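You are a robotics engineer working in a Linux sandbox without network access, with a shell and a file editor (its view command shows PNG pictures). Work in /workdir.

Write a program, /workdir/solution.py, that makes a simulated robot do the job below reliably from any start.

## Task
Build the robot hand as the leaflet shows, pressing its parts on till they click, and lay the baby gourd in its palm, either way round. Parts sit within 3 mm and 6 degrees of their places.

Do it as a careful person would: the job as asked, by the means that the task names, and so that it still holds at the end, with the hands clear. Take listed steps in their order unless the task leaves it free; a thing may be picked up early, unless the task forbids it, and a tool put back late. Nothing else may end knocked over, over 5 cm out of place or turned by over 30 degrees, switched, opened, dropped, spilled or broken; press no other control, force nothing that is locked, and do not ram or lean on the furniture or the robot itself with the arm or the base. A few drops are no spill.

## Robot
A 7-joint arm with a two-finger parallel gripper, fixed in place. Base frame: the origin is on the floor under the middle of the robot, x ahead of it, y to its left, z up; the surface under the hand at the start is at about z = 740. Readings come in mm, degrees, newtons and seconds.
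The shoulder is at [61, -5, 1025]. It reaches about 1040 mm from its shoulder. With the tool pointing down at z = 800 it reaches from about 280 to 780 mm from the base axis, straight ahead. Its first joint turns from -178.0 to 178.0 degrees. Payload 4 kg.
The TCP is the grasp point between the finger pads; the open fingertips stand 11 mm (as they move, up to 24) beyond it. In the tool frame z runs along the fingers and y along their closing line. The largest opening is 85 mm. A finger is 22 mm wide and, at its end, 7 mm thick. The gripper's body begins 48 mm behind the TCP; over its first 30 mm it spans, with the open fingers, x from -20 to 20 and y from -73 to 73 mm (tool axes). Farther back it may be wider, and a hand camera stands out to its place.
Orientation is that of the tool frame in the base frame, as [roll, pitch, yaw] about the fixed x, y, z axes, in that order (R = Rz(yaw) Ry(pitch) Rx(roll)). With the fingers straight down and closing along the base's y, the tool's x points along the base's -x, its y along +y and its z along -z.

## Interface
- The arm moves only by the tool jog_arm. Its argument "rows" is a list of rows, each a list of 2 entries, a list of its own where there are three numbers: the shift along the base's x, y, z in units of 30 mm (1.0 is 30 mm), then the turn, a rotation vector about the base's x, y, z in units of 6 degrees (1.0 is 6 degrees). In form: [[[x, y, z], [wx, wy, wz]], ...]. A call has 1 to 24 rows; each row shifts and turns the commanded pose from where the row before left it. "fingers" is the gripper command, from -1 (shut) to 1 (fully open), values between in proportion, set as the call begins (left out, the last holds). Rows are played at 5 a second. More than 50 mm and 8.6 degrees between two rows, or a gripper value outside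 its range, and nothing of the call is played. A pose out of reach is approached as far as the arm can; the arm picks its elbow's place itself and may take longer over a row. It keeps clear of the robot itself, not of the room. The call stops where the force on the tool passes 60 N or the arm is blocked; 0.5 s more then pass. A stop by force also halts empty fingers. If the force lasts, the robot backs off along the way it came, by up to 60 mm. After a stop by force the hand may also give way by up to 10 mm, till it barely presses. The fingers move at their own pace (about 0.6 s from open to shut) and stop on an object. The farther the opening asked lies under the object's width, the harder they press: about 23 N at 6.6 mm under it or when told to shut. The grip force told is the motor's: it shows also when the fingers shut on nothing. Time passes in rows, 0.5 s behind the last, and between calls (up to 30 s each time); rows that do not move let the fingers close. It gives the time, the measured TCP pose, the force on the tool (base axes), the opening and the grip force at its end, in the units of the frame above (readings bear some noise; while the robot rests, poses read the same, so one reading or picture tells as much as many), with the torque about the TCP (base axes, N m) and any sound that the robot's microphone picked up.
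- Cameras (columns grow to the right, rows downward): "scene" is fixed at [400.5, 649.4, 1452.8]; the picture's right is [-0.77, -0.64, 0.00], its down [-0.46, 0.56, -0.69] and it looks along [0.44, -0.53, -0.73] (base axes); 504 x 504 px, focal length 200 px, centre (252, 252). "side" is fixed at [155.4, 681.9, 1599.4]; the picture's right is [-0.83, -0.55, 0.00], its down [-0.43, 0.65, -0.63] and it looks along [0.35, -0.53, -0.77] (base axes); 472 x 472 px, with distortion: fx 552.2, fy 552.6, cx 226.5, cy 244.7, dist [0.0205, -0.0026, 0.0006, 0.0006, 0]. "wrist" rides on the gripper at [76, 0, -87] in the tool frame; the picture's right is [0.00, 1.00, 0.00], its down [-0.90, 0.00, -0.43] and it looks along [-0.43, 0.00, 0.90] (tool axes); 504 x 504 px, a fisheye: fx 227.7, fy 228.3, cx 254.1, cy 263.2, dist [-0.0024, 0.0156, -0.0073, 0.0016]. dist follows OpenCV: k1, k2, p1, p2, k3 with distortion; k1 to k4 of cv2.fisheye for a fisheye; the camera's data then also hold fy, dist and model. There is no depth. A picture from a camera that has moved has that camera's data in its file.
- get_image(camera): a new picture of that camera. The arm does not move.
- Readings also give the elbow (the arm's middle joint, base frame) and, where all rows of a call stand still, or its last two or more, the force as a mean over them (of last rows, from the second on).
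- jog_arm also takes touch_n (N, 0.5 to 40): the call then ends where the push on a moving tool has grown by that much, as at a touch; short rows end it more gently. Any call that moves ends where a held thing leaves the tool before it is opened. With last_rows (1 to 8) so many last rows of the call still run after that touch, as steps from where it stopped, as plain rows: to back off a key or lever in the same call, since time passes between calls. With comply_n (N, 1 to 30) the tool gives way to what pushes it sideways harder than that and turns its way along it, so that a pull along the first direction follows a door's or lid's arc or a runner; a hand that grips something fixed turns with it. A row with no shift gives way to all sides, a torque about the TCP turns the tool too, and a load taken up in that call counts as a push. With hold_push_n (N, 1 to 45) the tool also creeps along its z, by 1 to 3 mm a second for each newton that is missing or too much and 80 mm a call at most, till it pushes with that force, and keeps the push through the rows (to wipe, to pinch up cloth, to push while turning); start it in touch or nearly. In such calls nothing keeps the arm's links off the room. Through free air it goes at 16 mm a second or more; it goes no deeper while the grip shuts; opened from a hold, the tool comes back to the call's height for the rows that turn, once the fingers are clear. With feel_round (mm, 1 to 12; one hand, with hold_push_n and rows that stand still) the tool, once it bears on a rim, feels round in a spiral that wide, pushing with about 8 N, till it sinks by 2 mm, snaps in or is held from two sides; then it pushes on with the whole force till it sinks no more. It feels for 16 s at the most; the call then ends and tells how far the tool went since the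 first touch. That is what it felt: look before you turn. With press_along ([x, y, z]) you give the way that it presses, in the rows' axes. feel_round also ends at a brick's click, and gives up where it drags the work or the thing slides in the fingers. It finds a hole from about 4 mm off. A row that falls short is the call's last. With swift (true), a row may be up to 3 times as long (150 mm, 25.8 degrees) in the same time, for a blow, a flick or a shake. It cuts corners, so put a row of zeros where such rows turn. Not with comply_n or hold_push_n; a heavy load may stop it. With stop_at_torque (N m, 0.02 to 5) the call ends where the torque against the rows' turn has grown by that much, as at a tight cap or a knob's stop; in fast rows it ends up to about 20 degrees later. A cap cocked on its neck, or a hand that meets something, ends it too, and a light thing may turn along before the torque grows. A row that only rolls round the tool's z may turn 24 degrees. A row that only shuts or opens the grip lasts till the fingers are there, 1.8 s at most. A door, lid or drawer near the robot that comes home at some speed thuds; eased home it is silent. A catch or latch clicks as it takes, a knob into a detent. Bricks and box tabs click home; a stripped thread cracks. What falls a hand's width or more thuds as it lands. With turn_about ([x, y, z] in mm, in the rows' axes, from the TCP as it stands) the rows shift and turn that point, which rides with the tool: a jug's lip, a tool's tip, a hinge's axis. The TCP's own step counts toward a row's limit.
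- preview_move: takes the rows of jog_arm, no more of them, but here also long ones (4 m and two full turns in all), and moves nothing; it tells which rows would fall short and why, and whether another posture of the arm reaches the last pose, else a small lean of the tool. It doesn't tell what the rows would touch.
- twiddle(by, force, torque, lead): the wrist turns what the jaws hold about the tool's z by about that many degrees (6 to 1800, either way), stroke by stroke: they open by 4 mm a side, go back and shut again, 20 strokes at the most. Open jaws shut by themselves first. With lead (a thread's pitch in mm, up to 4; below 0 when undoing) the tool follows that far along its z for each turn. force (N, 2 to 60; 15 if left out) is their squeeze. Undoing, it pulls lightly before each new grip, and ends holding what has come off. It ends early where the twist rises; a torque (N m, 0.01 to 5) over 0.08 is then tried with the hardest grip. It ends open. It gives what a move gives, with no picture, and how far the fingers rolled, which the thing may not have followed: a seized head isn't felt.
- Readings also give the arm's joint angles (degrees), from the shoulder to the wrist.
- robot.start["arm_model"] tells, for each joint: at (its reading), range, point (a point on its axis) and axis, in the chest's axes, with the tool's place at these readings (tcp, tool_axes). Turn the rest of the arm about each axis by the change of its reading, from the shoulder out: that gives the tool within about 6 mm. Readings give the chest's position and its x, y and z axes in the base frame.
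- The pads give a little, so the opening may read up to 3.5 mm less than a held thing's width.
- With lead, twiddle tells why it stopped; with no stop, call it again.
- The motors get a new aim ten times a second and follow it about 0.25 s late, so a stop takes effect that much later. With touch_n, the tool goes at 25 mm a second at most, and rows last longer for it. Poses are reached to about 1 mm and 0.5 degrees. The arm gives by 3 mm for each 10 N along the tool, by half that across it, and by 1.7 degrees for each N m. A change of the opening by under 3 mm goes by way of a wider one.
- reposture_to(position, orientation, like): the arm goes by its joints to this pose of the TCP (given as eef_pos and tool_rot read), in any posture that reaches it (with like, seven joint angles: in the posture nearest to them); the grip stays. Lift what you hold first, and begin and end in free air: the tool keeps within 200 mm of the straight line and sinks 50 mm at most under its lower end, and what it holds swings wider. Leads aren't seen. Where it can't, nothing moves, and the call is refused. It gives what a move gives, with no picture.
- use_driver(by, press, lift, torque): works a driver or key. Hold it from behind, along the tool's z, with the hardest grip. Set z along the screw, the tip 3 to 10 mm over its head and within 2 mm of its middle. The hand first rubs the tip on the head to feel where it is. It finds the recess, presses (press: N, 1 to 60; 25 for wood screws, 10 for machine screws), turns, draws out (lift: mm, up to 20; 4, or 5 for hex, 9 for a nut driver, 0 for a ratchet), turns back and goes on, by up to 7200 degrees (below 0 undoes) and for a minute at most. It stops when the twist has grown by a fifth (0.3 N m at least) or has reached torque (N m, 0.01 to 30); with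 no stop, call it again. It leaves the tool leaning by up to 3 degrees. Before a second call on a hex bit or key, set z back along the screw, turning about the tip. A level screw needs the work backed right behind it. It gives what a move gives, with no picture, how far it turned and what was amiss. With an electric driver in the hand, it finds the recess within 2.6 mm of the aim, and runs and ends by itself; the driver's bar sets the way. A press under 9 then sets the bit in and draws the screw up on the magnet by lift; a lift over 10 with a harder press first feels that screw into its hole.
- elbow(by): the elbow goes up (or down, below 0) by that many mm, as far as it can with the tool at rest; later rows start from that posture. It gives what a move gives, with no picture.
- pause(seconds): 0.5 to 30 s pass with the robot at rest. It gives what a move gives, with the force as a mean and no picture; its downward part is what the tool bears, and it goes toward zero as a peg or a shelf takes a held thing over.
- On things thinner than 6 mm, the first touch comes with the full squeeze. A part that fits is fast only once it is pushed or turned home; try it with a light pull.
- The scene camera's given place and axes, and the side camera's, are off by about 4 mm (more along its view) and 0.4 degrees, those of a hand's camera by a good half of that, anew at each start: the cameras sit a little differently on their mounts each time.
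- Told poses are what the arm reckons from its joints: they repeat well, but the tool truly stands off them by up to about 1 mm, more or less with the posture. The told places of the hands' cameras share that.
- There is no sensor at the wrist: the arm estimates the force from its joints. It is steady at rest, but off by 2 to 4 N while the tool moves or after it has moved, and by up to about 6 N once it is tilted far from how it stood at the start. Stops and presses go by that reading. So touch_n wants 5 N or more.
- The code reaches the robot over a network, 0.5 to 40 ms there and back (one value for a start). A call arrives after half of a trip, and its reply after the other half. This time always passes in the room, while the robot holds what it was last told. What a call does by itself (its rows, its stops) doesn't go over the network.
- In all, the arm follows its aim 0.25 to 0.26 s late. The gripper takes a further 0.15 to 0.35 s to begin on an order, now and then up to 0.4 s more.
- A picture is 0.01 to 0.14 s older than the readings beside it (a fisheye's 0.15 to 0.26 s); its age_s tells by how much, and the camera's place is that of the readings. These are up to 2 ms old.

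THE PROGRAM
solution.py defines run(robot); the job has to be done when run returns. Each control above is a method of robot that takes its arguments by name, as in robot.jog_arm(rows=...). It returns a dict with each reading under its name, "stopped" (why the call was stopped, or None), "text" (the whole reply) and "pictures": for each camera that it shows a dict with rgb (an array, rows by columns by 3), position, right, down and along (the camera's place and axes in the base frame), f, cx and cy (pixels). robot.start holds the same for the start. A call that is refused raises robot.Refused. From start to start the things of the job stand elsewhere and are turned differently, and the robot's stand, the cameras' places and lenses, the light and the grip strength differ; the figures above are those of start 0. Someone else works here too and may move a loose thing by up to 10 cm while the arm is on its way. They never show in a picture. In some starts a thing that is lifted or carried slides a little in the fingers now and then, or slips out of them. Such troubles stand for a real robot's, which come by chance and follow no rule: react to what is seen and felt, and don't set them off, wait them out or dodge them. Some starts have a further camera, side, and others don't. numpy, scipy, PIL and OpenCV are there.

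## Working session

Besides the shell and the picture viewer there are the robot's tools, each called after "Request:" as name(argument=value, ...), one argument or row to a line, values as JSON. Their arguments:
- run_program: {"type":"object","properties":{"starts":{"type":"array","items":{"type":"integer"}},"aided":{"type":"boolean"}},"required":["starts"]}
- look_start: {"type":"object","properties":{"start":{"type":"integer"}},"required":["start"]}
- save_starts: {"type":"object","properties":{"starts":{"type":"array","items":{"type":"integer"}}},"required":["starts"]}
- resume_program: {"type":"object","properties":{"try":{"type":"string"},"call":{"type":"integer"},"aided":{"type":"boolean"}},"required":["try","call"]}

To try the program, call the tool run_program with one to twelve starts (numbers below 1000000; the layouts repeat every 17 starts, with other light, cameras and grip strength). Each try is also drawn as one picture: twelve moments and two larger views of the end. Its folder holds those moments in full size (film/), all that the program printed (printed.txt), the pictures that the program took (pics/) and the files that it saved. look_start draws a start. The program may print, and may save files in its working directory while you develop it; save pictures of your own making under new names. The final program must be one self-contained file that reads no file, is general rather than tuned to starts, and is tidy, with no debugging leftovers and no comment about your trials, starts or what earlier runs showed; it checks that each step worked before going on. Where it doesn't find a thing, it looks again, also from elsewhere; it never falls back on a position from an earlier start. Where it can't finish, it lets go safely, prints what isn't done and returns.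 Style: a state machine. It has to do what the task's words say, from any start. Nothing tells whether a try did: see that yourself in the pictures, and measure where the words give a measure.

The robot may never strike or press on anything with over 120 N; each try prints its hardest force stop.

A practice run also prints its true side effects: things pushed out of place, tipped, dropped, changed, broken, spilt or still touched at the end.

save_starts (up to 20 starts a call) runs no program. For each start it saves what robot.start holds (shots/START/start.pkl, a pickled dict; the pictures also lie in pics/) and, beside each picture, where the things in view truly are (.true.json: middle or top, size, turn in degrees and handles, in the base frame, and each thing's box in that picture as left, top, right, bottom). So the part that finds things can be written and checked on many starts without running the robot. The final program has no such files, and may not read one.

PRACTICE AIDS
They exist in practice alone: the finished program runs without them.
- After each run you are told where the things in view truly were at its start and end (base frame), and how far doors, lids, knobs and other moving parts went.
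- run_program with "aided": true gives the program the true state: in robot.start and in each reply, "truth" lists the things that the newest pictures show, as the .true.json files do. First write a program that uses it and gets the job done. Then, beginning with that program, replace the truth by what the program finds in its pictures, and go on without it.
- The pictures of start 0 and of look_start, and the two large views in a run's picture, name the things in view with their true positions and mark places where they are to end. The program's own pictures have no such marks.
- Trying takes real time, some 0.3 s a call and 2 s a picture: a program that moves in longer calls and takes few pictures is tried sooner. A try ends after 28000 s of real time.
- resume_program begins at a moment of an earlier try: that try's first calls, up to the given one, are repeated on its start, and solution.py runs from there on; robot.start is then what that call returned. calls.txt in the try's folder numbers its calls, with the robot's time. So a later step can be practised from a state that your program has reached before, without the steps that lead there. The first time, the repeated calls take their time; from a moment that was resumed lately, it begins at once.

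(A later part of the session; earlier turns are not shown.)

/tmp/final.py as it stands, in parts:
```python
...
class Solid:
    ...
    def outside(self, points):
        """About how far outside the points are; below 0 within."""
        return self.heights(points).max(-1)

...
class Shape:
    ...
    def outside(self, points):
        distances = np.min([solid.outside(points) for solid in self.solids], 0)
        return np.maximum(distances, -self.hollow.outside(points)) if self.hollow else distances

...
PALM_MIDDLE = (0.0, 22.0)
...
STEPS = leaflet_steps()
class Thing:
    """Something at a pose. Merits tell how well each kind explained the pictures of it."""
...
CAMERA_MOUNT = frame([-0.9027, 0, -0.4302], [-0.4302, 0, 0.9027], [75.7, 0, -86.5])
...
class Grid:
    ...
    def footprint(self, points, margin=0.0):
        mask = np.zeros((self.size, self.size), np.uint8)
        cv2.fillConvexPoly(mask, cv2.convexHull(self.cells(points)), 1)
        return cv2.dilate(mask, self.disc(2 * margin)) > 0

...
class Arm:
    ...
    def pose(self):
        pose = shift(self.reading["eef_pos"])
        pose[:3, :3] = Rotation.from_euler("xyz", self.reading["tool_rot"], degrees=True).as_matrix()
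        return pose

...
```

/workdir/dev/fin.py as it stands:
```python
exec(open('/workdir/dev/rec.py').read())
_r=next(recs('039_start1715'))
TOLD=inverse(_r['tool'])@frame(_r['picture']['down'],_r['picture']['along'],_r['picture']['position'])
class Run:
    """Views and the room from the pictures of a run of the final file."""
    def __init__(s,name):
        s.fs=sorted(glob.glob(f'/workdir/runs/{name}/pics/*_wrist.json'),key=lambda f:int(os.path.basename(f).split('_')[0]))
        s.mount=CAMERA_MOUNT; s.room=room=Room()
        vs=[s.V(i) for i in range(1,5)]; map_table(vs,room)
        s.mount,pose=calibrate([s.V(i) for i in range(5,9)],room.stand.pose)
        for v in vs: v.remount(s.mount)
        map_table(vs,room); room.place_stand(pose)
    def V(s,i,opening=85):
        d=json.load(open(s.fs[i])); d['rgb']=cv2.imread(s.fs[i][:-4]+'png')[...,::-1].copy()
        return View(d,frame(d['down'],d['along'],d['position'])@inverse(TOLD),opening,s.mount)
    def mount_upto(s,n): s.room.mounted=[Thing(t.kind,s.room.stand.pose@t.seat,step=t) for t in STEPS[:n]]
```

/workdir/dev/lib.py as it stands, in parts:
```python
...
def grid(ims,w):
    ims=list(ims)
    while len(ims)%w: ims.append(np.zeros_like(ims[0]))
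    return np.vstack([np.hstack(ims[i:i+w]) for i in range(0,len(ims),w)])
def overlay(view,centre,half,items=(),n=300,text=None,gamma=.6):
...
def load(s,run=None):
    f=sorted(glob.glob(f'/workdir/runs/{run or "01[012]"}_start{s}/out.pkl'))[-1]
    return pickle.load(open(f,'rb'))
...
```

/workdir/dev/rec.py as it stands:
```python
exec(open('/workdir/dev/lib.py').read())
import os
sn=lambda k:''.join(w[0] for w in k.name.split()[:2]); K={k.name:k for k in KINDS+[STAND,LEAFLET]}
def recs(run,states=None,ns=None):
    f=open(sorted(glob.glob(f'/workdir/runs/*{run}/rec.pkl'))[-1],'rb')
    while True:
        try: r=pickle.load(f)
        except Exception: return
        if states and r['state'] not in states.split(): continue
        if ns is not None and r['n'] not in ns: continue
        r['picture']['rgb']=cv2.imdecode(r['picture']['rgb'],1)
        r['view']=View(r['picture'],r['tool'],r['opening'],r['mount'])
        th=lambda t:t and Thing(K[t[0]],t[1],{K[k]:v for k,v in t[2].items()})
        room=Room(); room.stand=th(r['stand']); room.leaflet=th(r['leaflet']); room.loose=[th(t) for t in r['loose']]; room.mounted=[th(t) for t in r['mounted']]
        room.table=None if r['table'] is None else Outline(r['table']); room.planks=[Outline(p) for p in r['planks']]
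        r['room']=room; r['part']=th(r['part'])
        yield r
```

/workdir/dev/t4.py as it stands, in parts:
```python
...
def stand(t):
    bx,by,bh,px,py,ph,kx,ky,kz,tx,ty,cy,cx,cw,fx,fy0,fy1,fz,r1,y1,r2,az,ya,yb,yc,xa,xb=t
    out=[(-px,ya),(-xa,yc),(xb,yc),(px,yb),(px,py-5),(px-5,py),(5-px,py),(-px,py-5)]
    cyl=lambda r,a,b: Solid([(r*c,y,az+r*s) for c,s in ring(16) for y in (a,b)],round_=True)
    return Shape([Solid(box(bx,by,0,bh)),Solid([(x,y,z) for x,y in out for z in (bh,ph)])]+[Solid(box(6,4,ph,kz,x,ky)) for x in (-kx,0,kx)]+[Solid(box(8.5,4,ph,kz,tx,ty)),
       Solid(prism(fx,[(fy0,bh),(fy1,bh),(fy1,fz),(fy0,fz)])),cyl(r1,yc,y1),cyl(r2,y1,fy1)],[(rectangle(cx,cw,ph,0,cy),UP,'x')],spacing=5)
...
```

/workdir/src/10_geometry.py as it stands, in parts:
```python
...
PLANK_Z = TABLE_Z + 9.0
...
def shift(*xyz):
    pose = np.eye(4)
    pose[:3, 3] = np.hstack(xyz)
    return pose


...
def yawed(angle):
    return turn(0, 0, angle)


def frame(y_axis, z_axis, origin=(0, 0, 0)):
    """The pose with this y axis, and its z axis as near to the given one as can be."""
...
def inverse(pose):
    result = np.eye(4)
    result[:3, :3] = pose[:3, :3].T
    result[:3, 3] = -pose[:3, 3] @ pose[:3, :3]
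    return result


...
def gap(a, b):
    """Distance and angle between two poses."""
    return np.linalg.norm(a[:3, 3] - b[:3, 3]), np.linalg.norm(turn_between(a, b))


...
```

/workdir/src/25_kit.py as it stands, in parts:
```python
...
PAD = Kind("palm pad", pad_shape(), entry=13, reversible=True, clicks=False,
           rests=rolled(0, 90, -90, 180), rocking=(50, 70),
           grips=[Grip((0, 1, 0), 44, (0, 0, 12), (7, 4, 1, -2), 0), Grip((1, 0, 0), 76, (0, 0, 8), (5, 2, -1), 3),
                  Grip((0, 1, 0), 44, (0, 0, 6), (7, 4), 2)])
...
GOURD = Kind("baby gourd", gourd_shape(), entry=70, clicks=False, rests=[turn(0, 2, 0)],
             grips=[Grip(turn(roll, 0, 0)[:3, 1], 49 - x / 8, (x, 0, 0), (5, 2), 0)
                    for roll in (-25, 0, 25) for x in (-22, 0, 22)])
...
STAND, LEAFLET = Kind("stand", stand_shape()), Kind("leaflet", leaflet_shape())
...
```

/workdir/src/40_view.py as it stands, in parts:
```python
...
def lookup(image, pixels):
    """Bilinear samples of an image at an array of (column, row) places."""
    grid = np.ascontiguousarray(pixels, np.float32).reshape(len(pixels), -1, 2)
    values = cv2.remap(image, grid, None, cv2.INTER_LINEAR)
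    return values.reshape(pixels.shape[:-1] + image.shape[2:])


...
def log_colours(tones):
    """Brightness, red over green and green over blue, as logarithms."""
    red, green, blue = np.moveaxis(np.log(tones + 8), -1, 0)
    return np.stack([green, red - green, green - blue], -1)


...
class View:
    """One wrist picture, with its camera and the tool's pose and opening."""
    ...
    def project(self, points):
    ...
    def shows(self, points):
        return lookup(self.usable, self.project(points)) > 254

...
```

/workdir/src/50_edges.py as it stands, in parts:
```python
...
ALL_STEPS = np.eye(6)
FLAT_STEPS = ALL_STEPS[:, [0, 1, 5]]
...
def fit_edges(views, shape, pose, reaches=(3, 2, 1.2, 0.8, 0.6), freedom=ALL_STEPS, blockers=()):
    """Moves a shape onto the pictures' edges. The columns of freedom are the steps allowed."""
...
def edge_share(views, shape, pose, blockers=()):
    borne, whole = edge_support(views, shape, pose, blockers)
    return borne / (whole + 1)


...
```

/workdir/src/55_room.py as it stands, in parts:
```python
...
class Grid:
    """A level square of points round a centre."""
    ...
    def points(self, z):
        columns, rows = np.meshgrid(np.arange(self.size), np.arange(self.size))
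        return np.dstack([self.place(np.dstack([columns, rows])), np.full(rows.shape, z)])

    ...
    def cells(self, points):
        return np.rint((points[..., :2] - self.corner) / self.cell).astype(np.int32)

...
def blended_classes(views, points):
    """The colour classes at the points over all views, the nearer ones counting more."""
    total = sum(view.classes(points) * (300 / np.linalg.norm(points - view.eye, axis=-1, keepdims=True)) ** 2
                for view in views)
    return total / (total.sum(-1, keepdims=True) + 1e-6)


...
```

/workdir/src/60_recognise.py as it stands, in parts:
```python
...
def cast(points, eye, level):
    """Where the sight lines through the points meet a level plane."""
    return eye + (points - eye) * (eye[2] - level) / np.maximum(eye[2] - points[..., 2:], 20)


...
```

```bash
cd /workdir && export OMP_NUM_THREADS=1 OPENBLAS_NUM_THREADS=1 && cat > dev/t25.py <<'E'
exec(open('/workdir/dev/rec.py').read())
rs=list(recs('044_start51003',ns=range(5)))
views=[r['view'] for r in rs[:4]]
g=Grid((450,0),1150,4.0); cl=blended_classes(views,g.points(PLANK_Z-3))
pal=np.array([(40,140,220),(150,200,240),(0,0,0),(110,110,110),(255,255,255),(0,60,255),(0,200,0)],float)
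im=(cl@pal+(1-cl.sum(-1,keepdims=True))*np.array([120,40,120])).clip(0,255).astype(np.uint8)
room=rs[4]['room']; print(room.stand.pose[:3,3],room.leaflet.pose[:3,3],len(room.planks))
cv2.polylines(im,[g.cells(room.table.corners).astype(np.int32)],True,(0,0,255))
cv2.circle(im,tuple(map(int,g.cells(room.stand.centre))),8,(0,255,0))
cv2.imwrite('/tmp/o.png',grid([cv2.resize(im,(504,504))]+[v.rgb[...,::-1] for v in views[1:3]],3))
E
python3 dev/t25.py; cat src/55_room.py | sed -n 1,75p
```

```text
[117.01  89.22 740.  ] [-329.91  305.12  740.  ] 6
# ---------------------------------------------------------------------------
# What is known of the table and the things on it
# ---------------------------------------------------------------------------

class Grid:
    """A level square of points round a centre."""

    def __init__(self, centre, half, cell):
        self.cell, self.size = cell, 2 * int(half / cell) + 1
        self.corner = np.asarray(centre[:2], float) - cell * (self.size // 2)

    def points(self, z):
        columns, rows = np.meshgrid(np.arange(self.size), np.arange(self.size))
        return np.dstack([self.place(np.dstack([columns, rows])), np.full(rows.shape, z)])

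    def place(self, cells):
        return self.corner + self.cell * np.asarray(cells)

    def cells(self, points):
        return np.rint((points[..., :2] - self.corner) / self.cell).astype(np.int32)

    def disc(self, diameter):
        return cv2.getStructuringElement(cv2.MORPH_ELLIPSE, (2 * int(diameter / self.cell / 2) + 1,) * 2)

    def footprint(self, points, margin=0.0):
        mask = np.zeros((self.size, self.size), np.uint8)
        cv2.fillConvexPoly(mask, cv2.convexHull(self.cells(points)), 1)
        return cv2.dilate(mask, self.disc(2 * margin)) > 0

    def regions(self, mask, width):
        """The places of each connected part of a mask that is so wide or wider, largest first."""
        labels, count = ndimage.label(cv2.morphologyEx(mask.astype(np.uint8), cv2.MORPH_OPEN, self.disc(width)))
        found = [self.place(np.argwhere(labels == label)[:, ::-1]) for label in range(1, count + 1)]
        return sorted(found, key=len, reverse=True)


class Outline:
    """A convex area of the table."""

    def __init__(self, places):
        hull = ConvexHull(places)
        self.corners, self.lines = places[hull.vertices], hull.equations

    def outside(self, points):
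        return (points[..., :2] @ self.lines[:, :2].T + self.lines[:, 2]).max(-1)


def blended_classes(views, points):
    """The colour classes at the points over all views, the nearer ones counting more."""
    total = sum(view.classes(points) * (300 / np.linalg.norm(points - view.eye, axis=-1, keepdims=True)) ** 2
                for view in views)
    return total / (total.sum(-1, keepdims=True) + 1e-6)


class Room:
    def __init__(self):
        self.table, self.planks = None, []
        self.stand, self.leaflet = None, None
        self.loose, self.mounted = [], []
        self.tumbled = {*FINGER, *THUMB}    # the kinds that may well not be the right way up

    @property
    def things(self):
        return [thing for thing in (self.stand, self.leaflet) if thing] + self.mounted + self.loose

    def place_stand(self, pose):
        """Sets the stand's pose; what is mounted on it goes along."""
        motion = pose @ inverse(self.stand.pose) if self.stand else np.eye(4)
        self.stand = Thing(STAND, pose)
        for thing in self.mounted:
            thing.pose = motion @ thing.pose

    def is_by_stand(self, place):
        return Outline(self.stand.corners[:, :2]).outside(place) < 40
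```

View /tmp/o.png

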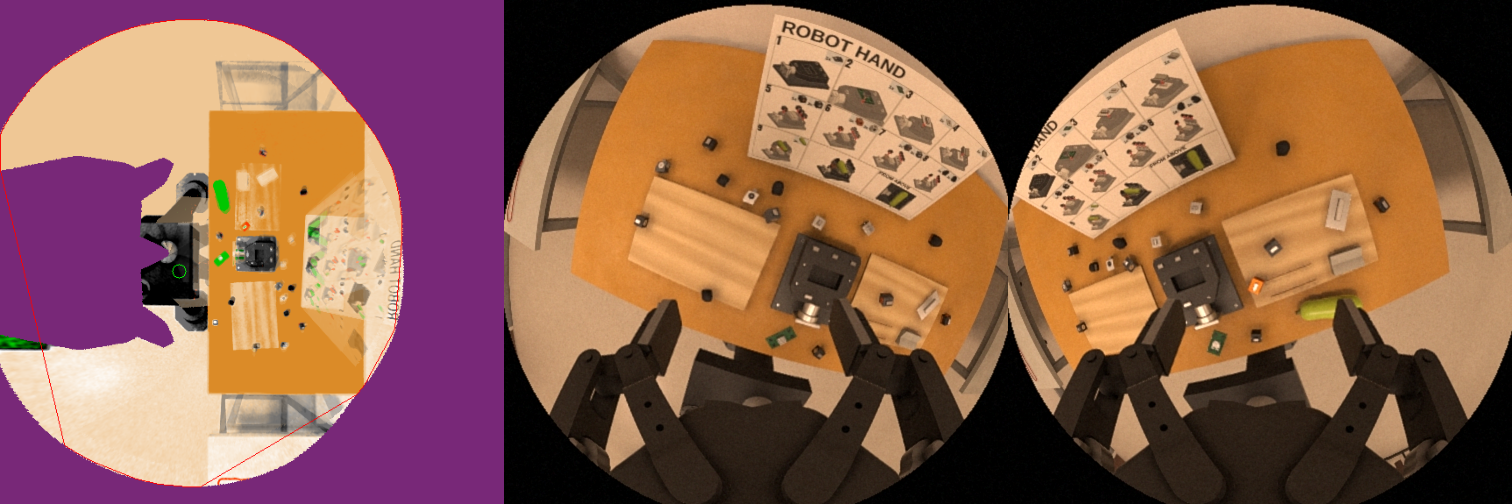

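Request:
save_starts(
  starts=[900000,900001,900002,900003,900004,900005,900006,900007,900008,900009,900010,900011,900012,900013,900014,900015,900016,900017,900018,900019],
)

```text
shots/900000: start.pkl, pics/000_scene.true.json, pics/000_wrist.true.json, pics/000_side.true.json
shots/900001: start.pkl, pics/000_scene.true.json, pics/000_wrist.true.json, pics/000_side.true.json
shots/900002: start.pkl, pics/000_scene.true.json, pics/000_wrist.true.json, pics/000_side.true.json
shots/900003: start.pkl, pics/000_scene.true.json, pics/000_wrist.true.json, pics/000_side.true.json
shots/900004: start.pkl, pics/000_scene.true.json, pics/000_wrist.true.json, pics/000_side.true.json
shots/900005: start.pkl, pics/000_scene.true.json, pics/000_wrist.true.json, pics/000_side.true.json
shots/900006: start.pkl, pics/000_scene.true.json, pics/000_wrist.true.json, pics/000_side.true.json
shots/900007: start.pkl, pics/000_scene.true.json, pics/000_wrist.true.json, pics/000_side.true.json
shots/900008: start.pkl, pics/000_scene.true.json, pics/000_wrist.true.json, pics/000_side.true.json
shots/900009: start.pkl, pics/000_scene.true.json, pics/000_wrist.true.json, pics/000_side.true.json
shots/900010: start.pkl, pics/000_scene.true.json, pics/000_wrist.true.json, pics/000_side.true.json
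shots/900011: start.pkl, pics/000_scene.true.json, pics/000_wrist.true.json, pics/000_side.true.json
shots/900012: start.pkl, pics/000_scene.true.json, pics/000_wrist.true.json, pics/000_side.true.json
shots/900013: start.pkl, pics/000_scene.true.json, pics/000_wrist.true.json, pics/000_side.true.json
shots/900014: start.pkl, pics/000_scene.true.json, pics/000_wrist.true.json, pics/000_side.true.json
shots/900015: start.pkl, pics/000_scene.true.json, pics/000_wrist.true.json, pics/000_side.true.json
shots/900016: start.pkl, pics/000_scene.true.json, pics/000_wrist.true.json, pics/000_side.true.json
shots/900017: start.pkl, pics/000_scene.true.json, pics/000_wrist.true.json, pics/000_side.true.json
shots/900018: start.pkl, pics/000_scene.true.json, pics/000_wrist.true.json, pics/000_side.true.json
shots/900019: start.pkl, pics/000_scene.true.json, pics/000_wrist.true.json, pics/000_side.true.json
```

```bash
cd /workdir; ls shots | wc -l; ls shots/900000 shots/900000/pics; df -h . | tail -1
```

```text
41
shots/900000:
pics
start.pkl

shots/900000/pics:
000_scene.json
000_scene.png
000_scene.true.json
000_side.json
000_side.png
000_side.true.json
000_wrist.json
000_wrist.png
000_wrist.true.json
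/dev/vda        252G   13G   69G  16% /
```

```bash
cd /workdir && export OMP_NUM_THREADS=1 OPENBLAS_NUM_THREADS=1 && cat > dev/t26.py <<'E'
exec(open('/workdir/dev/fin.py').read())
import re
def wrist(f):
    d=json.load(open(f)); d['rgb']=cv2.imread(f[:-4]+'png')[...,::-1].copy()
    return View(d,frame(d['down'],d['along'],d['position'])@inverse(TOLD),85,CAMERA_MOUNT)
# table geometry per layout from good logged runs
geo={}
for d in sorted(glob.glob('/workdir/runs/0[34]*_start*'))[::-1]:
    s=int(d.split('start')[1])
    if s%17 in geo or s==51003 or not os.path.exists(d+'/rec.pkl'): continue
    r=next(recs(os.path.basename(d),'survey'),None)
    if r and len(r['room'].planks)==2: geo[s%17]=r['room']
print(sorted(geo)); pickle.dump({k:(r.table.corners,[p.corners for p in r.planks],r.stand.pose,r.leaflet.pose) for k,r in geo.items()},open('/workdir/dev/geo.pkl','wb'))
starts={}
for f in sorted(glob.glob('/workdir/shots/*/pics/000_wrist.json'))+sorted(glob.glob('/workdir/runs/*/pics/000_wrist.json')):
    starts.setdefault(int(re.search(r'(\d+)/pics',f).group(1)),f)
rows=[]
g=Grid((450,0),900,8.0)
for s,f in starts.items():
    if s%17 not in geo: continue
    v=wrist(f); room=geo[s%17]; P=g.points(740)
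    pl=np.min([p.outside(P) for p in room.planks],0)
    sh=v.shows(P); c=log_colours(lookup(v.tones,v.project(P)))
    t=sh&(room.table.outside(P)<-30)&(pl>30)&~g.footprint(cast(room.leaflet.corners,v.eye,740),30)&~g.footprint(room.stand.corners,30)
    w=sh&(pl<-30)
    T=np.median(c[t],0); W=np.median(c[w],0)
    rows.append([s,*T,*(W-T),*(v.table_colour-T)])
rows=np.array(rows); print(len(rows)); np.save('/tmp/rows.npy',rows)
print(np.nanpercentile(rows[:,1:],[0,2,10,50,90,98,100],axis=0))
for r in rows[np.argsort(-abs(rows[:,9])-abs(rows[:,8]))[:10]]: print(int(r[0]),r[1:])
E
python3 dev/t26.py 2>&1 | grep -v Warn
```

```text
[0, 1, 2, 3, 4, 5, 6, 7, 8, 9, 10, 11, 12, 13, 14, 15, 16]
116
[[ 4.6   0.25  0.68  0.14 -0.13 -0.38 -0.07 -0.04 -0.14]
 [ 4.61  0.28  0.71  0.14 -0.13 -0.37 -0.04 -0.01 -0.05]
 [ 4.7   0.32  0.75  0.16 -0.13 -0.35 -0.02 -0.01 -0.04]
 [ 4.85  0.35  0.79  0.19 -0.12 -0.34 -0.   -0.   -0.03]
 [ 4.98  0.39  0.83  0.22 -0.11 -0.32  0.02  0.   -0.01]
 [ 5.04  0.42  0.85  0.25 -0.11 -0.32  0.06  0.01  0.  ]
 [ 5.17  0.48  0.89  0.3  -0.1  -0.31  0.08  0.01  0.01]]
51003 [ 4.88  0.48  0.89  0.2  -0.12 -0.35  0.08 -0.04 -0.14]
14 [ 4.71  0.33  0.8   0.24 -0.12 -0.35  0.02 -0.01 -0.05]
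900011 [ 4.9   0.42  0.84  0.24 -0.12 -0.34  0.01 -0.01 -0.05]
34004 [ 4.86  0.37  0.82  0.2  -0.11 -0.35  0.01 -0.01 -0.05]
900002 [ 4.7   0.37  0.83  0.2  -0.13 -0.35 -0.   -0.01 -0.05]
1711 [ 4.75  0.41  0.84  0.18 -0.12 -0.33 -0.01 -0.01 -0.05]
36 [ 4.6   0.36  0.77  0.22 -0.13 -0.34  0.05 -0.01 -0.04]
2 [ 4.77  0.37  0.82  0.21 -0.13 -0.33 -0.01 -0.01 -0.04]
900000 [ 4.72  0.37  0.82  0.22 -0.12 -0.35  0.02 -0.01 -0.04]
900017 [ 4.83  0.39  0.83  0.22 -0.12 -0.35  0.   -0.01 -0.04]
```

```bash
cd /workdir && export OMP_NUM_THREADS=1 OPENBLAS_NUM_THREADS=1 && grep -n "table_colour\|TABLE_HUE\|View(" src/*.py; sed -n '/^def clarity_of/,/^def fit_held/p' src/50_edges.py; sed -n '/^def pose_nearby/,$p' src/50_edges.py | head -5; awk '/^present \[18/,/^verify/' runs/044_start51009/log.txt | cut -c1-330; cat > dev/t27.py <<'E'
exec(open('/workdir/dev/rec.py').read())
ims=[]
for st in ('verify','review'):
    rs=list(recs('044_start51009',st)); vs=[r['view'] for r in rs]; room=rs[0]['room']; part=rs[0]['part']
    for t in [part]+room.mounted+[room.stand]:
        bl=[o for o in room.mounted+[part]*(st=='verify') if o is not t]
        f=fit_edges(vs,t.kind.shape,t.pose,(3,2,1.5,1),ALL_STEPS,bl)
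        print(st,t.kind.name,np.array(gap(f,t.pose)),round(edge_share(vs,t.kind.shape,t.pose,bl),2),round(edge_share(vs,t.kind.shape,f,bl),2))
    for v in vs[:3]: ims.append(overlay(v,part.centre,75,[(part.kind.shape,part.pose)] if st=='verify' else [],n=400,gamma=.8,text=st))
cv2.imwrite('/tmp/o.png',grid(ims,3))
E
python3 dev/t27.py
```

```text
src/40_view.py:22:TABLE_HUE = np.array([0.35, 0.76])
src/40_view.py:51:        self.table_colour = self._table_colour()
src/40_view.py:80:        colours = log_colours(lookup(self.tones, pixels)) - self.table_colour
src/40_view.py:83:    def _table_colour(self):
src/40_view.py:85:        table = colours[(abs(colours[:, 1:] - TABLE_HUE) < (0.1, 0.16)).all(1)]
src/40_view.py:86:        return np.median(table, 0) if len(table) > 50 else np.float32([np.median(colours[:, 0]), *TABLE_HUE])
src/72_arm.py:114:        return View(picture, self.pose, self.opening, self.mount)
def clarity_of(slope, tone):
    """How surely a step of colour over two pixels is an edge, from 0 to 1."""
    return slope ** 2 / (slope ** 2 + (5.0 + 0.09 * tone) ** 2)


class EdgeMatch:
    """For each visible edge point of a shape, the nearest clear edge in one view."""

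    def __init__(self, view, shape, pose, reach, blockers=()):
        seen = shape.visible_edges(apply(inverse(pose), view.eye))
        points = apply(pose, shape.edge_points[seen])
        spans = shape.edge_spans[seen] @ pose[:3, :3].T
        pixels = view.project(points[:, None] + np.vstack([np.zeros(3), np.eye(3)]))
        rates, pixels = pixels[:, 1:] - pixels[:, :1], pixels[:, 0]
        along = np.einsum("ni,nij->nj", spans, rates)
        across = unit(along[:, ::-1] * (1, -1))
        shown = (lookup(view.usable, pixels) > 254) & ~hidden_by(blockers, points, view.eye)

        self.points, self.fuzz = points, shape.fuzz
        self.lengths = np.linalg.norm(along, axis=1) * shown
        self.pulls = np.einsum("nij,nj->ni", rates, across)
        self.reach = max(1.0, reach * view.focal[0] / np.linalg.norm(points.mean(0) - view.eye))
        self.offsets, self.clarity = self._search(view, pixels, along, across)

    def _search(self, view, pixels, along, across):
        half = int(1.5 * self.reach) + 3
        line = pixels[:, None] + np.arange(-half, half + 1)[:, None] * across[:, None]
        tones = sum(lookup(view.tones, line + along[:, None] * s) for s in (-0.33, 0, 0.33)) / 3
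        slope = np.linalg.norm(tones[:, 2:] - tones[:, :-2], axis=2)
        before, here, after = slope[:, :-2], slope[:, 1:-1], slope[:, 2:]
        bend = np.maximum(2 * here - before - after, 1e-3)
        offsets = np.arange(2 - half, half - 1) + np.clip((after - before) / (2 * bend), -0.5, 0.5)
        clarity = clarity_of(here, tones[:, 2:-2].mean(2)) * (here >= before) * (here >= after)
        merit = clarity * (clarity / (1 - clarity)) ** 0.15 * np.exp(-0.5 * (offsets / self.reach) ** 2)
        best = np.arange(len(pixels)), merit.argmax(1)
        return offsets[best], clarity[best]

    def weights(self):
        return self.lengths * self.clarity ** 2 / (1 + (self.offsets / (0.5 * self.reach)) ** 2)

    def jacobian(self, pivot):
        """Change of the offsets for a shift and a turn of the shape about the pivot."""
        return np.hstack([self.pulls, np.radians(np.cross(self.points - pivot, self.pulls))])

    def support(self):
        """The length of edge, in pixels, that the picture bears out."""
        return (self.lengths * self.clarity * np.exp(-0.5 * (self.offsets / self.fuzz) ** 2)).sum()


def fit_edges(views, shape, pose, reaches=(3, 2, 1.2, 0.8, 0.6), freedom=ALL_STEPS, blockers=()):
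    """Moves a shape onto the pictures' edges. The columns of freedom are the steps allowed."""
    for reach in reaches:
        pivot = apply(pose, shape.centre)
        matches = [EdgeMatch(view, shape, pose, reach, blockers) for view in views]
        rows = np.vstack([m.jacobian(pivot) for m in matches]) @ freedom
        weighted = rows.T * np.hstack([m.weights() for m in matches])
        damping = freedom.T @ np.diag([1, 1, 1, 0.1, 0.1, 0.1]) @ freedom
        step = np.linalg.solve(weighted @ rows + damping, weighted @ np.hstack([m.offsets for m in matches]))
        pose = nudged(pose, freedom @ step, pivot)
    return pose


def edge_support(views, shape, pose, blockers=()):
    """The length of the shape's edges that the views bear out and its whole length, in mm a view."""
    matches = [EdgeMatch(view, shape, pose, shape.fuzz, blockers) for view in views]
    scales = [np.linalg.norm(pose[:3, 3] - view.eye) / view.focal[0] for view in views]
    return np.mean([(m.support() * scale, m.lengths.sum() * scale) for m, scale in zip(matches, scales)], 0)


def edge_share(views, shape, pose, blockers=()):
    borne, whole = edge_support(views, shape, pose, blockers)
    return borne / (whole + 1)


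def pose_nearby(views, thing, blockers, least_share):
    """Where the views show a thing close to its believed pose, if they do."""
    shape = thing.kind.shape
    pose = fit_edges(views, shape, thing.pose, shape.fuzz * np.array([2.5, 2.5, 2, 1.3, 1]), FLAT_STEPS, blockers)
    return pose if edge_share(views, shape, pose, blockers) > least_share else None


def is_in_place(views, thing, blockers):
    pose = pose_nearby(views, thing, blockers, 0.35)
    return pose is not None and np.less(gap(pose, thing.pose), TOLERANCE).all()


def fit_held(view, shape, pose, least_slide):
def pose_nearby(views, thing, blockers, least_share):
    """Where the views show a thing close to its believed pose, if they do."""
    shape = thing.kind.shape
    pose = fit_edges(views, shape, thing.pose, shape.fuzz * np.array([2.5, 2.5, 2, 1.3, 1]), FLAT_STEPS, blockers)
    return pose if edge_share(views, shape, pose, blockers) > least_share else None
present [18 left] t=220.8 real=344 cpu=39
      #121 10  223.4 [664.1, -25.5, 852.8] [180.0, -0.2, 1.2] F [-1.0, -1.0, 1.1] w 44.0 J [8, 50, 21, 67, -18, 66, 15]
      #122 pic 43
   -> slip [0.1 0.1]
press [18 left] t=223.4 real=348 cpu=39
      #123 5 {'touch_n': 9} 225.3 [663.7, -24.5, 835.7] [180.0, -0.2, 1.2] F [0.3, -1.5, 2.0] w 44.0 J [8, 51, 21, 68, -18, 64, 15]
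      #124 3 {'hold_push_n': 14} 243.2 [663.3, -24.5, 822.8] [-179.9, -0.2, 1.2] F [1.8, -4.9, 9.2] w 44.0 J [7, 52, 19, 69, -17, 62, 15] the tool went since the first touch: [-0.2, 0.1, 0.0]
      #125 2  244.1 [663.2, -24.4, 822.8] [-179.9, -0.2, 1.1] F [2.3, -4.0, 5.1] w 44.0 J [7, 52, 19, 69, -17, 62, 15]
      #126 5 {'fingers': 0.32} 246.4 [663.2, -24.5, 822.8] [-179.9, -0.2, 1.1] F [1.4, -1.5, 1.0] w 56.4 J [7, 52, 19, 69, -17, 62, 15]
      #127 6  248.2 [661.7, -22.0, 865.0] [-179.9, -0.2, 1.1] F [0.1, -0.8, 0.1] w 56.4 J [7, 49, 20, 66, -16, 67, 14]
push_home [18 left] t=248.2 real=378 cpu=39
verify [18 left] t=248.2 real=378 cpu=39
verify palm pad [1.42 0.58] 0.38 0.52
verify driver board [6.9  0.97] 0.11 0.0
verify palm cover [1.14 0.36] 0.65 0.69
verify stand [0.6  0.17] 0.56 0.57
review palm pad [1.21 0.12] 0.38 0.45
review driver board [3.15 2.78] 0.1 0.85
review palm cover [0.96 0.98] 0.34 0.34
review stand [0.44 0.37] 0.55 0.56
```

View /tmp/o.png

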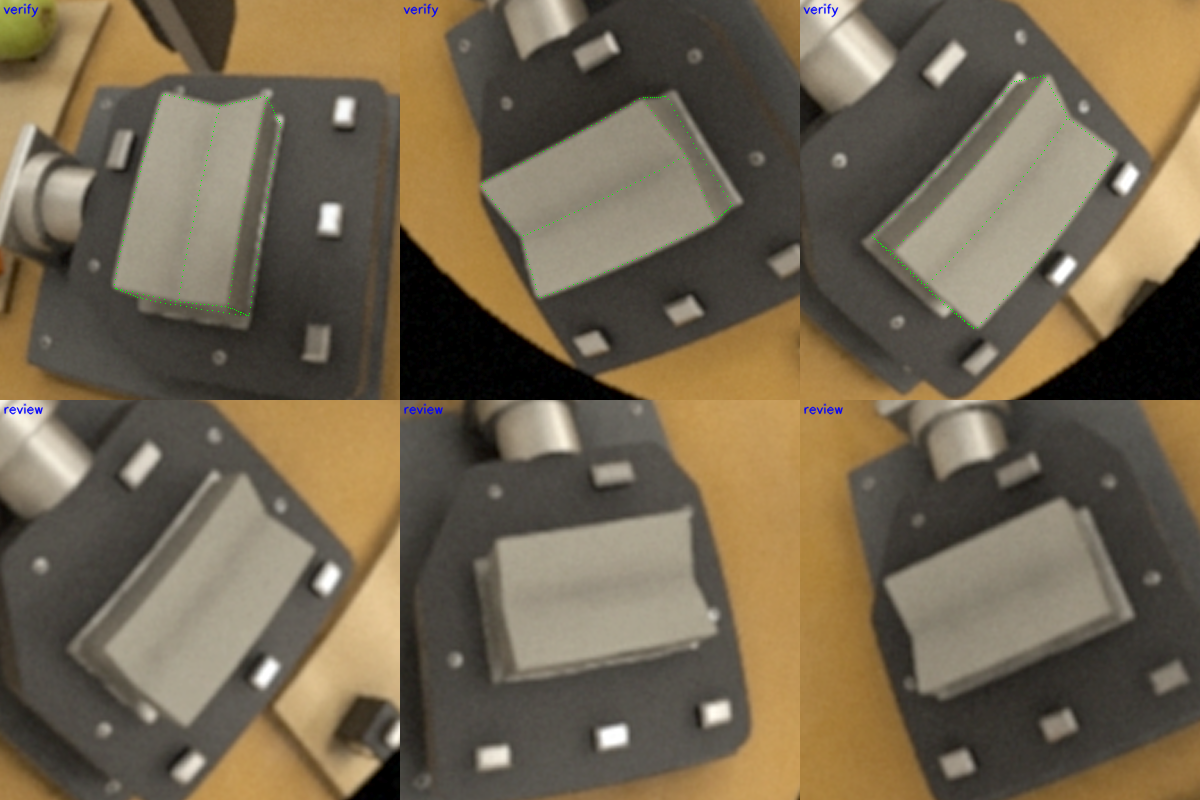

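```bash
cd /workdir && export OMP_NUM_THREADS=1 OPENBLAS_NUM_THREADS=1 && grep -n "TOLERANCE\|FLAT_STEPS =\|ALL_STEPS =" src/*.py | head; grep -n "^STEPS" -B3 -A14 src/25_kit.py; cat > dev/t28.py <<'E'
exec(open('/workdir/dev/rec.py').read())
out=[]; seen=set()
for d in sorted(glob.glob('/workdir/runs/0[34]*_start*'))[::-1]:
    s=int(d.split('start')[1])
    if s in seen or not os.path.exists(d+'/rec.pkl'): continue
    rs=list(recs(os.path.basename(d),'verify'))
    if rs: seen.add(s)
    for i in range(0,len(rs)-2,3):
        r=rs[i]; vs=[q['view'] for q in rs[i:i+3]]; room=r['room']; t=r['part']; sh=t.kind.shape
        if t.kind not in (PAD,GOURD): continue
        re=sh.fuzz*np.array([2.5,2.5,2,1.3,1])
        a=fit_edges(vs,sh,t.pose,re,FLAT_STEPS,room.mounted); b=fit_edges(vs,sh,t.pose,re,ALL_STEPS[:,[0,1,2,5]],room.mounted)
        neg=[]
        for off in ((14,9,0),(-14,-9,0),(0,0,30),(0,0,90)):
            p=t.pose@shift(off[0],off[1],0)@yawed(off[2]); f=fit_edges(vs,sh,p,re,ALL_STEPS[:,[0,1,2,5]],room.mounted)
            if gap(f,b)[0]>4 or gap(f,b)[1]>6: neg.append(edge_share(vs,sh,f,room.mounted))
        out.append([s,t.kind is GOURD,edge_share(vs,sh,a,room.mounted),edge_share(vs,sh,b,room.mounted),edge_share(vs,STAND.shape,room.stand.pose,room.mounted+[t]),*gap(b,t.pose),(b-t.pose)[2,3],max(neg,default=0)])
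out=np.array(out,float)
for k in (0,1):
    o=out[out[:,1]==k]; print('gourd' if k else 'pad',len(o),'flat, withz, stand, mm, deg, dz, neg'); print(np.percentile(o[:,2:],[0,5,25,50,75,95,100],axis=0))
    for r in o[np.argsort(o[:,2])[:4]]: print(int(r[0]),r[2:])
E
timeout 560 python3 dev/t28.py
```

```text
src/50_edges.py:5:ALL_STEPS = np.eye(6)
src/50_edges.py:6:FLAT_STEPS = ALL_STEPS[:, [0, 1, 5]]
src/50_edges.py:7:TOLERANCE = (2.6, 5.0)
src/50_edges.py:104:    return pose is not None and np.less(gap(pose, thing.pose), TOLERANCE).all()
src/80_job.py:440:        if np.less(gap(pose, part.pose), np.multiply(TOLERANCE, 1 + attempt // 3)).all():
167-    return steps + [Step(GOURD, shift(PALM_MIDDLE, 95.5), PALM_MIDDLE)]
168-
169-
170:STEPS = leaflet_steps()
171-
172-
173-class Thing:
174-    """Something at a pose. Merits tell how well each kind explained the pictures of it."""
175-
176-    def __init__(self, kind, pose, merits=None, step=None):
177-        self.kind, self.pose, self.merits, self.step = kind, pose, merits or {}, step
178-        self.inspected = False
179-        self.certain = False    # no other kind or pose explained the pictures nearly as well
180-
181-    @property
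182-    def centre(self):
183-        return apply(self.pose, self.kind.shape.centre)
184-
pad 37 flat, withz, stand, mm, deg, dz, neg
[[ 0.43  0.51  0.54  0.08  0.01 -0.13  0.1 ]
 [ 0.48  0.58  0.56  0.26  0.02 -0.04  0.11]
 [ 0.6   0.67  0.57  0.62  0.07  0.38  0.12]
 [ 0.63  0.69  0.6   0.81  0.18  0.6   0.13]
 [ 0.68  0.71  0.62  1.11  0.26  0.94  0.13]
 [ 0.73  0.75  0.65  1.44  0.47  1.21  0.15]
 [ 0.76  0.77  0.65  1.52  0.8   1.4   0.16]]
51009 [0.43 0.51 0.56 1.39 0.25 1.21 0.13]
51006 [0.48 0.6  0.54 1.44 0.27 1.4  0.12]
43 [0.48 0.53 0.58 1.02 0.48 0.82 0.15]
5 [0.53 0.61 0.58 1.16 0.47 1.04 0.11]
gourd 30 flat, withz, stand, mm, deg, dz, neg
[[ 0.68  0.68  0.54  0.42  0.   -1.43  0.25]
 [ 0.71  0.71  0.55  0.62  0.   -1.28  0.28]
 [ 0.73  0.74  0.57  0.8   0.09 -0.79  0.32]
 [ 0.75  0.76  0.6   1.19  0.35 -0.42  0.36]
 [ 0.76  0.77  0.62  1.63  0.98  0.    0.42]
 [ 0.78  0.79  0.65  2.21  1.35  0.57  0.46]
 [ 0.79  0.79  0.66  2.66  1.96  0.76  0.47]]
51006 [0.68 0.68 0.54 2.03 1.96 0.76 0.33]
45 [ 0.7   0.71  0.64  2.36  0.26 -1.43  0.43]
1708 [0.71 0.72 0.56 0.79 0.51 0.19 0.4 ]
51011 [0.71 0.72 0.56 2.66 1.01 0.54 0.45]
```

```bash
cd /workdir && export OMP_NUM_THREADS=1 OPENBLAS_NUM_THREADS=1 && grep -c '^review' runs/03[3-9]*/log.txt runs/04*/log.txt | grep -v ':0'; cat > dev/t29.py <<'E'
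exec(open('/workdir/dev/rec.py').read())
out=[]; Z=ALL_STEPS[:,[0,1,2,5]]
def test(vs,t,bl):
    sh=t.kind.shape; re=sh.fuzz*np.array([2.5,2.5,2,1.3,1])
    a=fit_edges(vs,sh,t.pose,re,FLAT_STEPS,bl); b=fit_edges(vs,sh,t.pose,re,Z,bl)
    return [edge_share(vs,sh,a,bl),*gap(a,t.pose),edge_share(vs,sh,b,bl),np.linalg.norm((b-t.pose)[:2,3]),gap(b,t.pose)[1],(b-t.pose)[2,3]]
for d in sorted(glob.glob('/workdir/runs/03[2-9]_start*')+glob.glob('/workdir/runs/044_start*'))[::-1]:
    s=int(d.split('start')[1])
    if not os.path.exists(d+'/rec.pkl') or 'left 0' not in open(d+'/printed.txt').read(): continue
    rs=list(recs(os.path.basename(d),'search_stand verify review'))
    groups=[]
    for r in rs:
        if groups and groups[-1][-1]['n']==r['n']-1 and groups[-1][-1]['state']==r['state']: groups[-1].append(r)
        else: groups.append([r])
    for g in groups:
        vs=[q['view'] for q in g[:6]]; vs=vs if len(vs)<6 else [vs[i] for i in (0,1,3,4)]; room=g[0]['room']
        if len(room.mounted)<3: continue
        there=lambda st:any(t.kind is st.kind and gap(t.pose,room.stand.pose@st.seat)[0]<3 for t in room.mounted)
        for pile in {st.pile for st in STEPS}:
            sts=[st for st in STEPS if st.pile==pile]; on=[st for st in sts if there(st)]; off=[st for st in sts if not there(st)]
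            if pile==PALM_MIDDLE and g[0]['state']=='verify': continue
            if on:
                t=next(t for t in room.mounted if t.kind is on[-1].kind and gap(t.pose,room.stand.pose@on[-1].seat)[0]<3)
                out.append((s,sn(t.kind),1,test(vs,t,[o for o in room.mounted if o is not t])))
            if off and g[0]['state']!='verify': out.append((s,sn(off[0].kind),0,test(vs,Thing(off[0].kind,room.stand.pose@off[0].seat),room.mounted)))
pickle.dump(out,open('/tmp/t29.pkl','wb'))
for k in sorted({o[1] for o in out}):
    p=np.array([o[3] for o in out if o[1]==k and o[2]]).reshape(-1,7); n=np.array([o[3] for o in out if o[1]==k and not o[2]]).reshape(-1,7)
    print(k,'pos',len(p),len(p) and ('flat',np.percentile(p[:,0],[0,10,50]),p[:,1:3].max(0),'z',np.percentile(p[:,3],[0,10,50]),abs(p[:,4:]).max(0)),'neg',len(n),len(n) and (n[:,0].max().round(2),n[:,3].max().round(2)))
E
timeout 560 python3 dev/t29.py | sed 's/array//g; s/np.float64//g'
```

```text
runs/044_start51009/log.txt:1
bg pos 0 0 neg 6 ((0.32), (0.39))
fl pos 6 ('flat', ([0.56, 0.57, 0.6 ]), ([0.69, 0.58]), 'z', ([0.62, 0.64, 0.69]), ([0.7 , 1.13, 1.21])) neg 3 ((0.27), (0.27))
fm pos 3 ('flat', ([0.59, 0.6 , 0.67]), ([0.2 , 1.28]), 'z', ([0.59, 0.61, 0.67]), ([0.25, 1.11, 0.28])) neg 3 ((0.16), (0.17))
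ft pos 95 ('flat', ([0.41, 0.5 , 0.6 ]), ([1.  , 5.49]), 'z', ([0.49, 0.62, 0.67]), ([0.74, 3.93, 2.92])) neg 4 ((0.43), (0.43))
fu pos 4 ('flat', ([0.51, 0.52, 0.57]), ([0.91, 2.83]), 'z', ([0.59, 0.59, 0.61]), ([2.51, 1.52, 3.66])) neg 6 ((0.4), (0.39))
pp pos 6 ('flat', ([0.57, 0.58, 0.61]), ([0.86, 0.32]), 'z', ([0.62, 0.64, 0.71]), ([0.82, 0.25, 1.  ])) neg 0 0
tl pos 2 ('flat', ([0.56, 0.57, 0.61]), ([0.34, 0.37]), 'z', ([0.65, 0.65, 0.67]), ([0.39, 0.28, 0.89])) neg 0 0
tm pos 0 0 neg 1 ((0.15), (0.16))
tt pos 32 ('flat', ([0.46, 0.52, 0.62]), ([0.79, 2.12]), 'z', ([0.58, 0.65, 0.7 ]), ([0.63, 2.27, 1.65])) neg 2 ((0.32), (0.32))
tu pos 2 ('flat', ([0.52, 0.52, 0.53]), ([0.24, 0.84]), 'z', ([0.6 , 0.6 , 0.61]), ([0.3 , 0.62, 0.91])) neg 2 ((0.29), (0.28))
```

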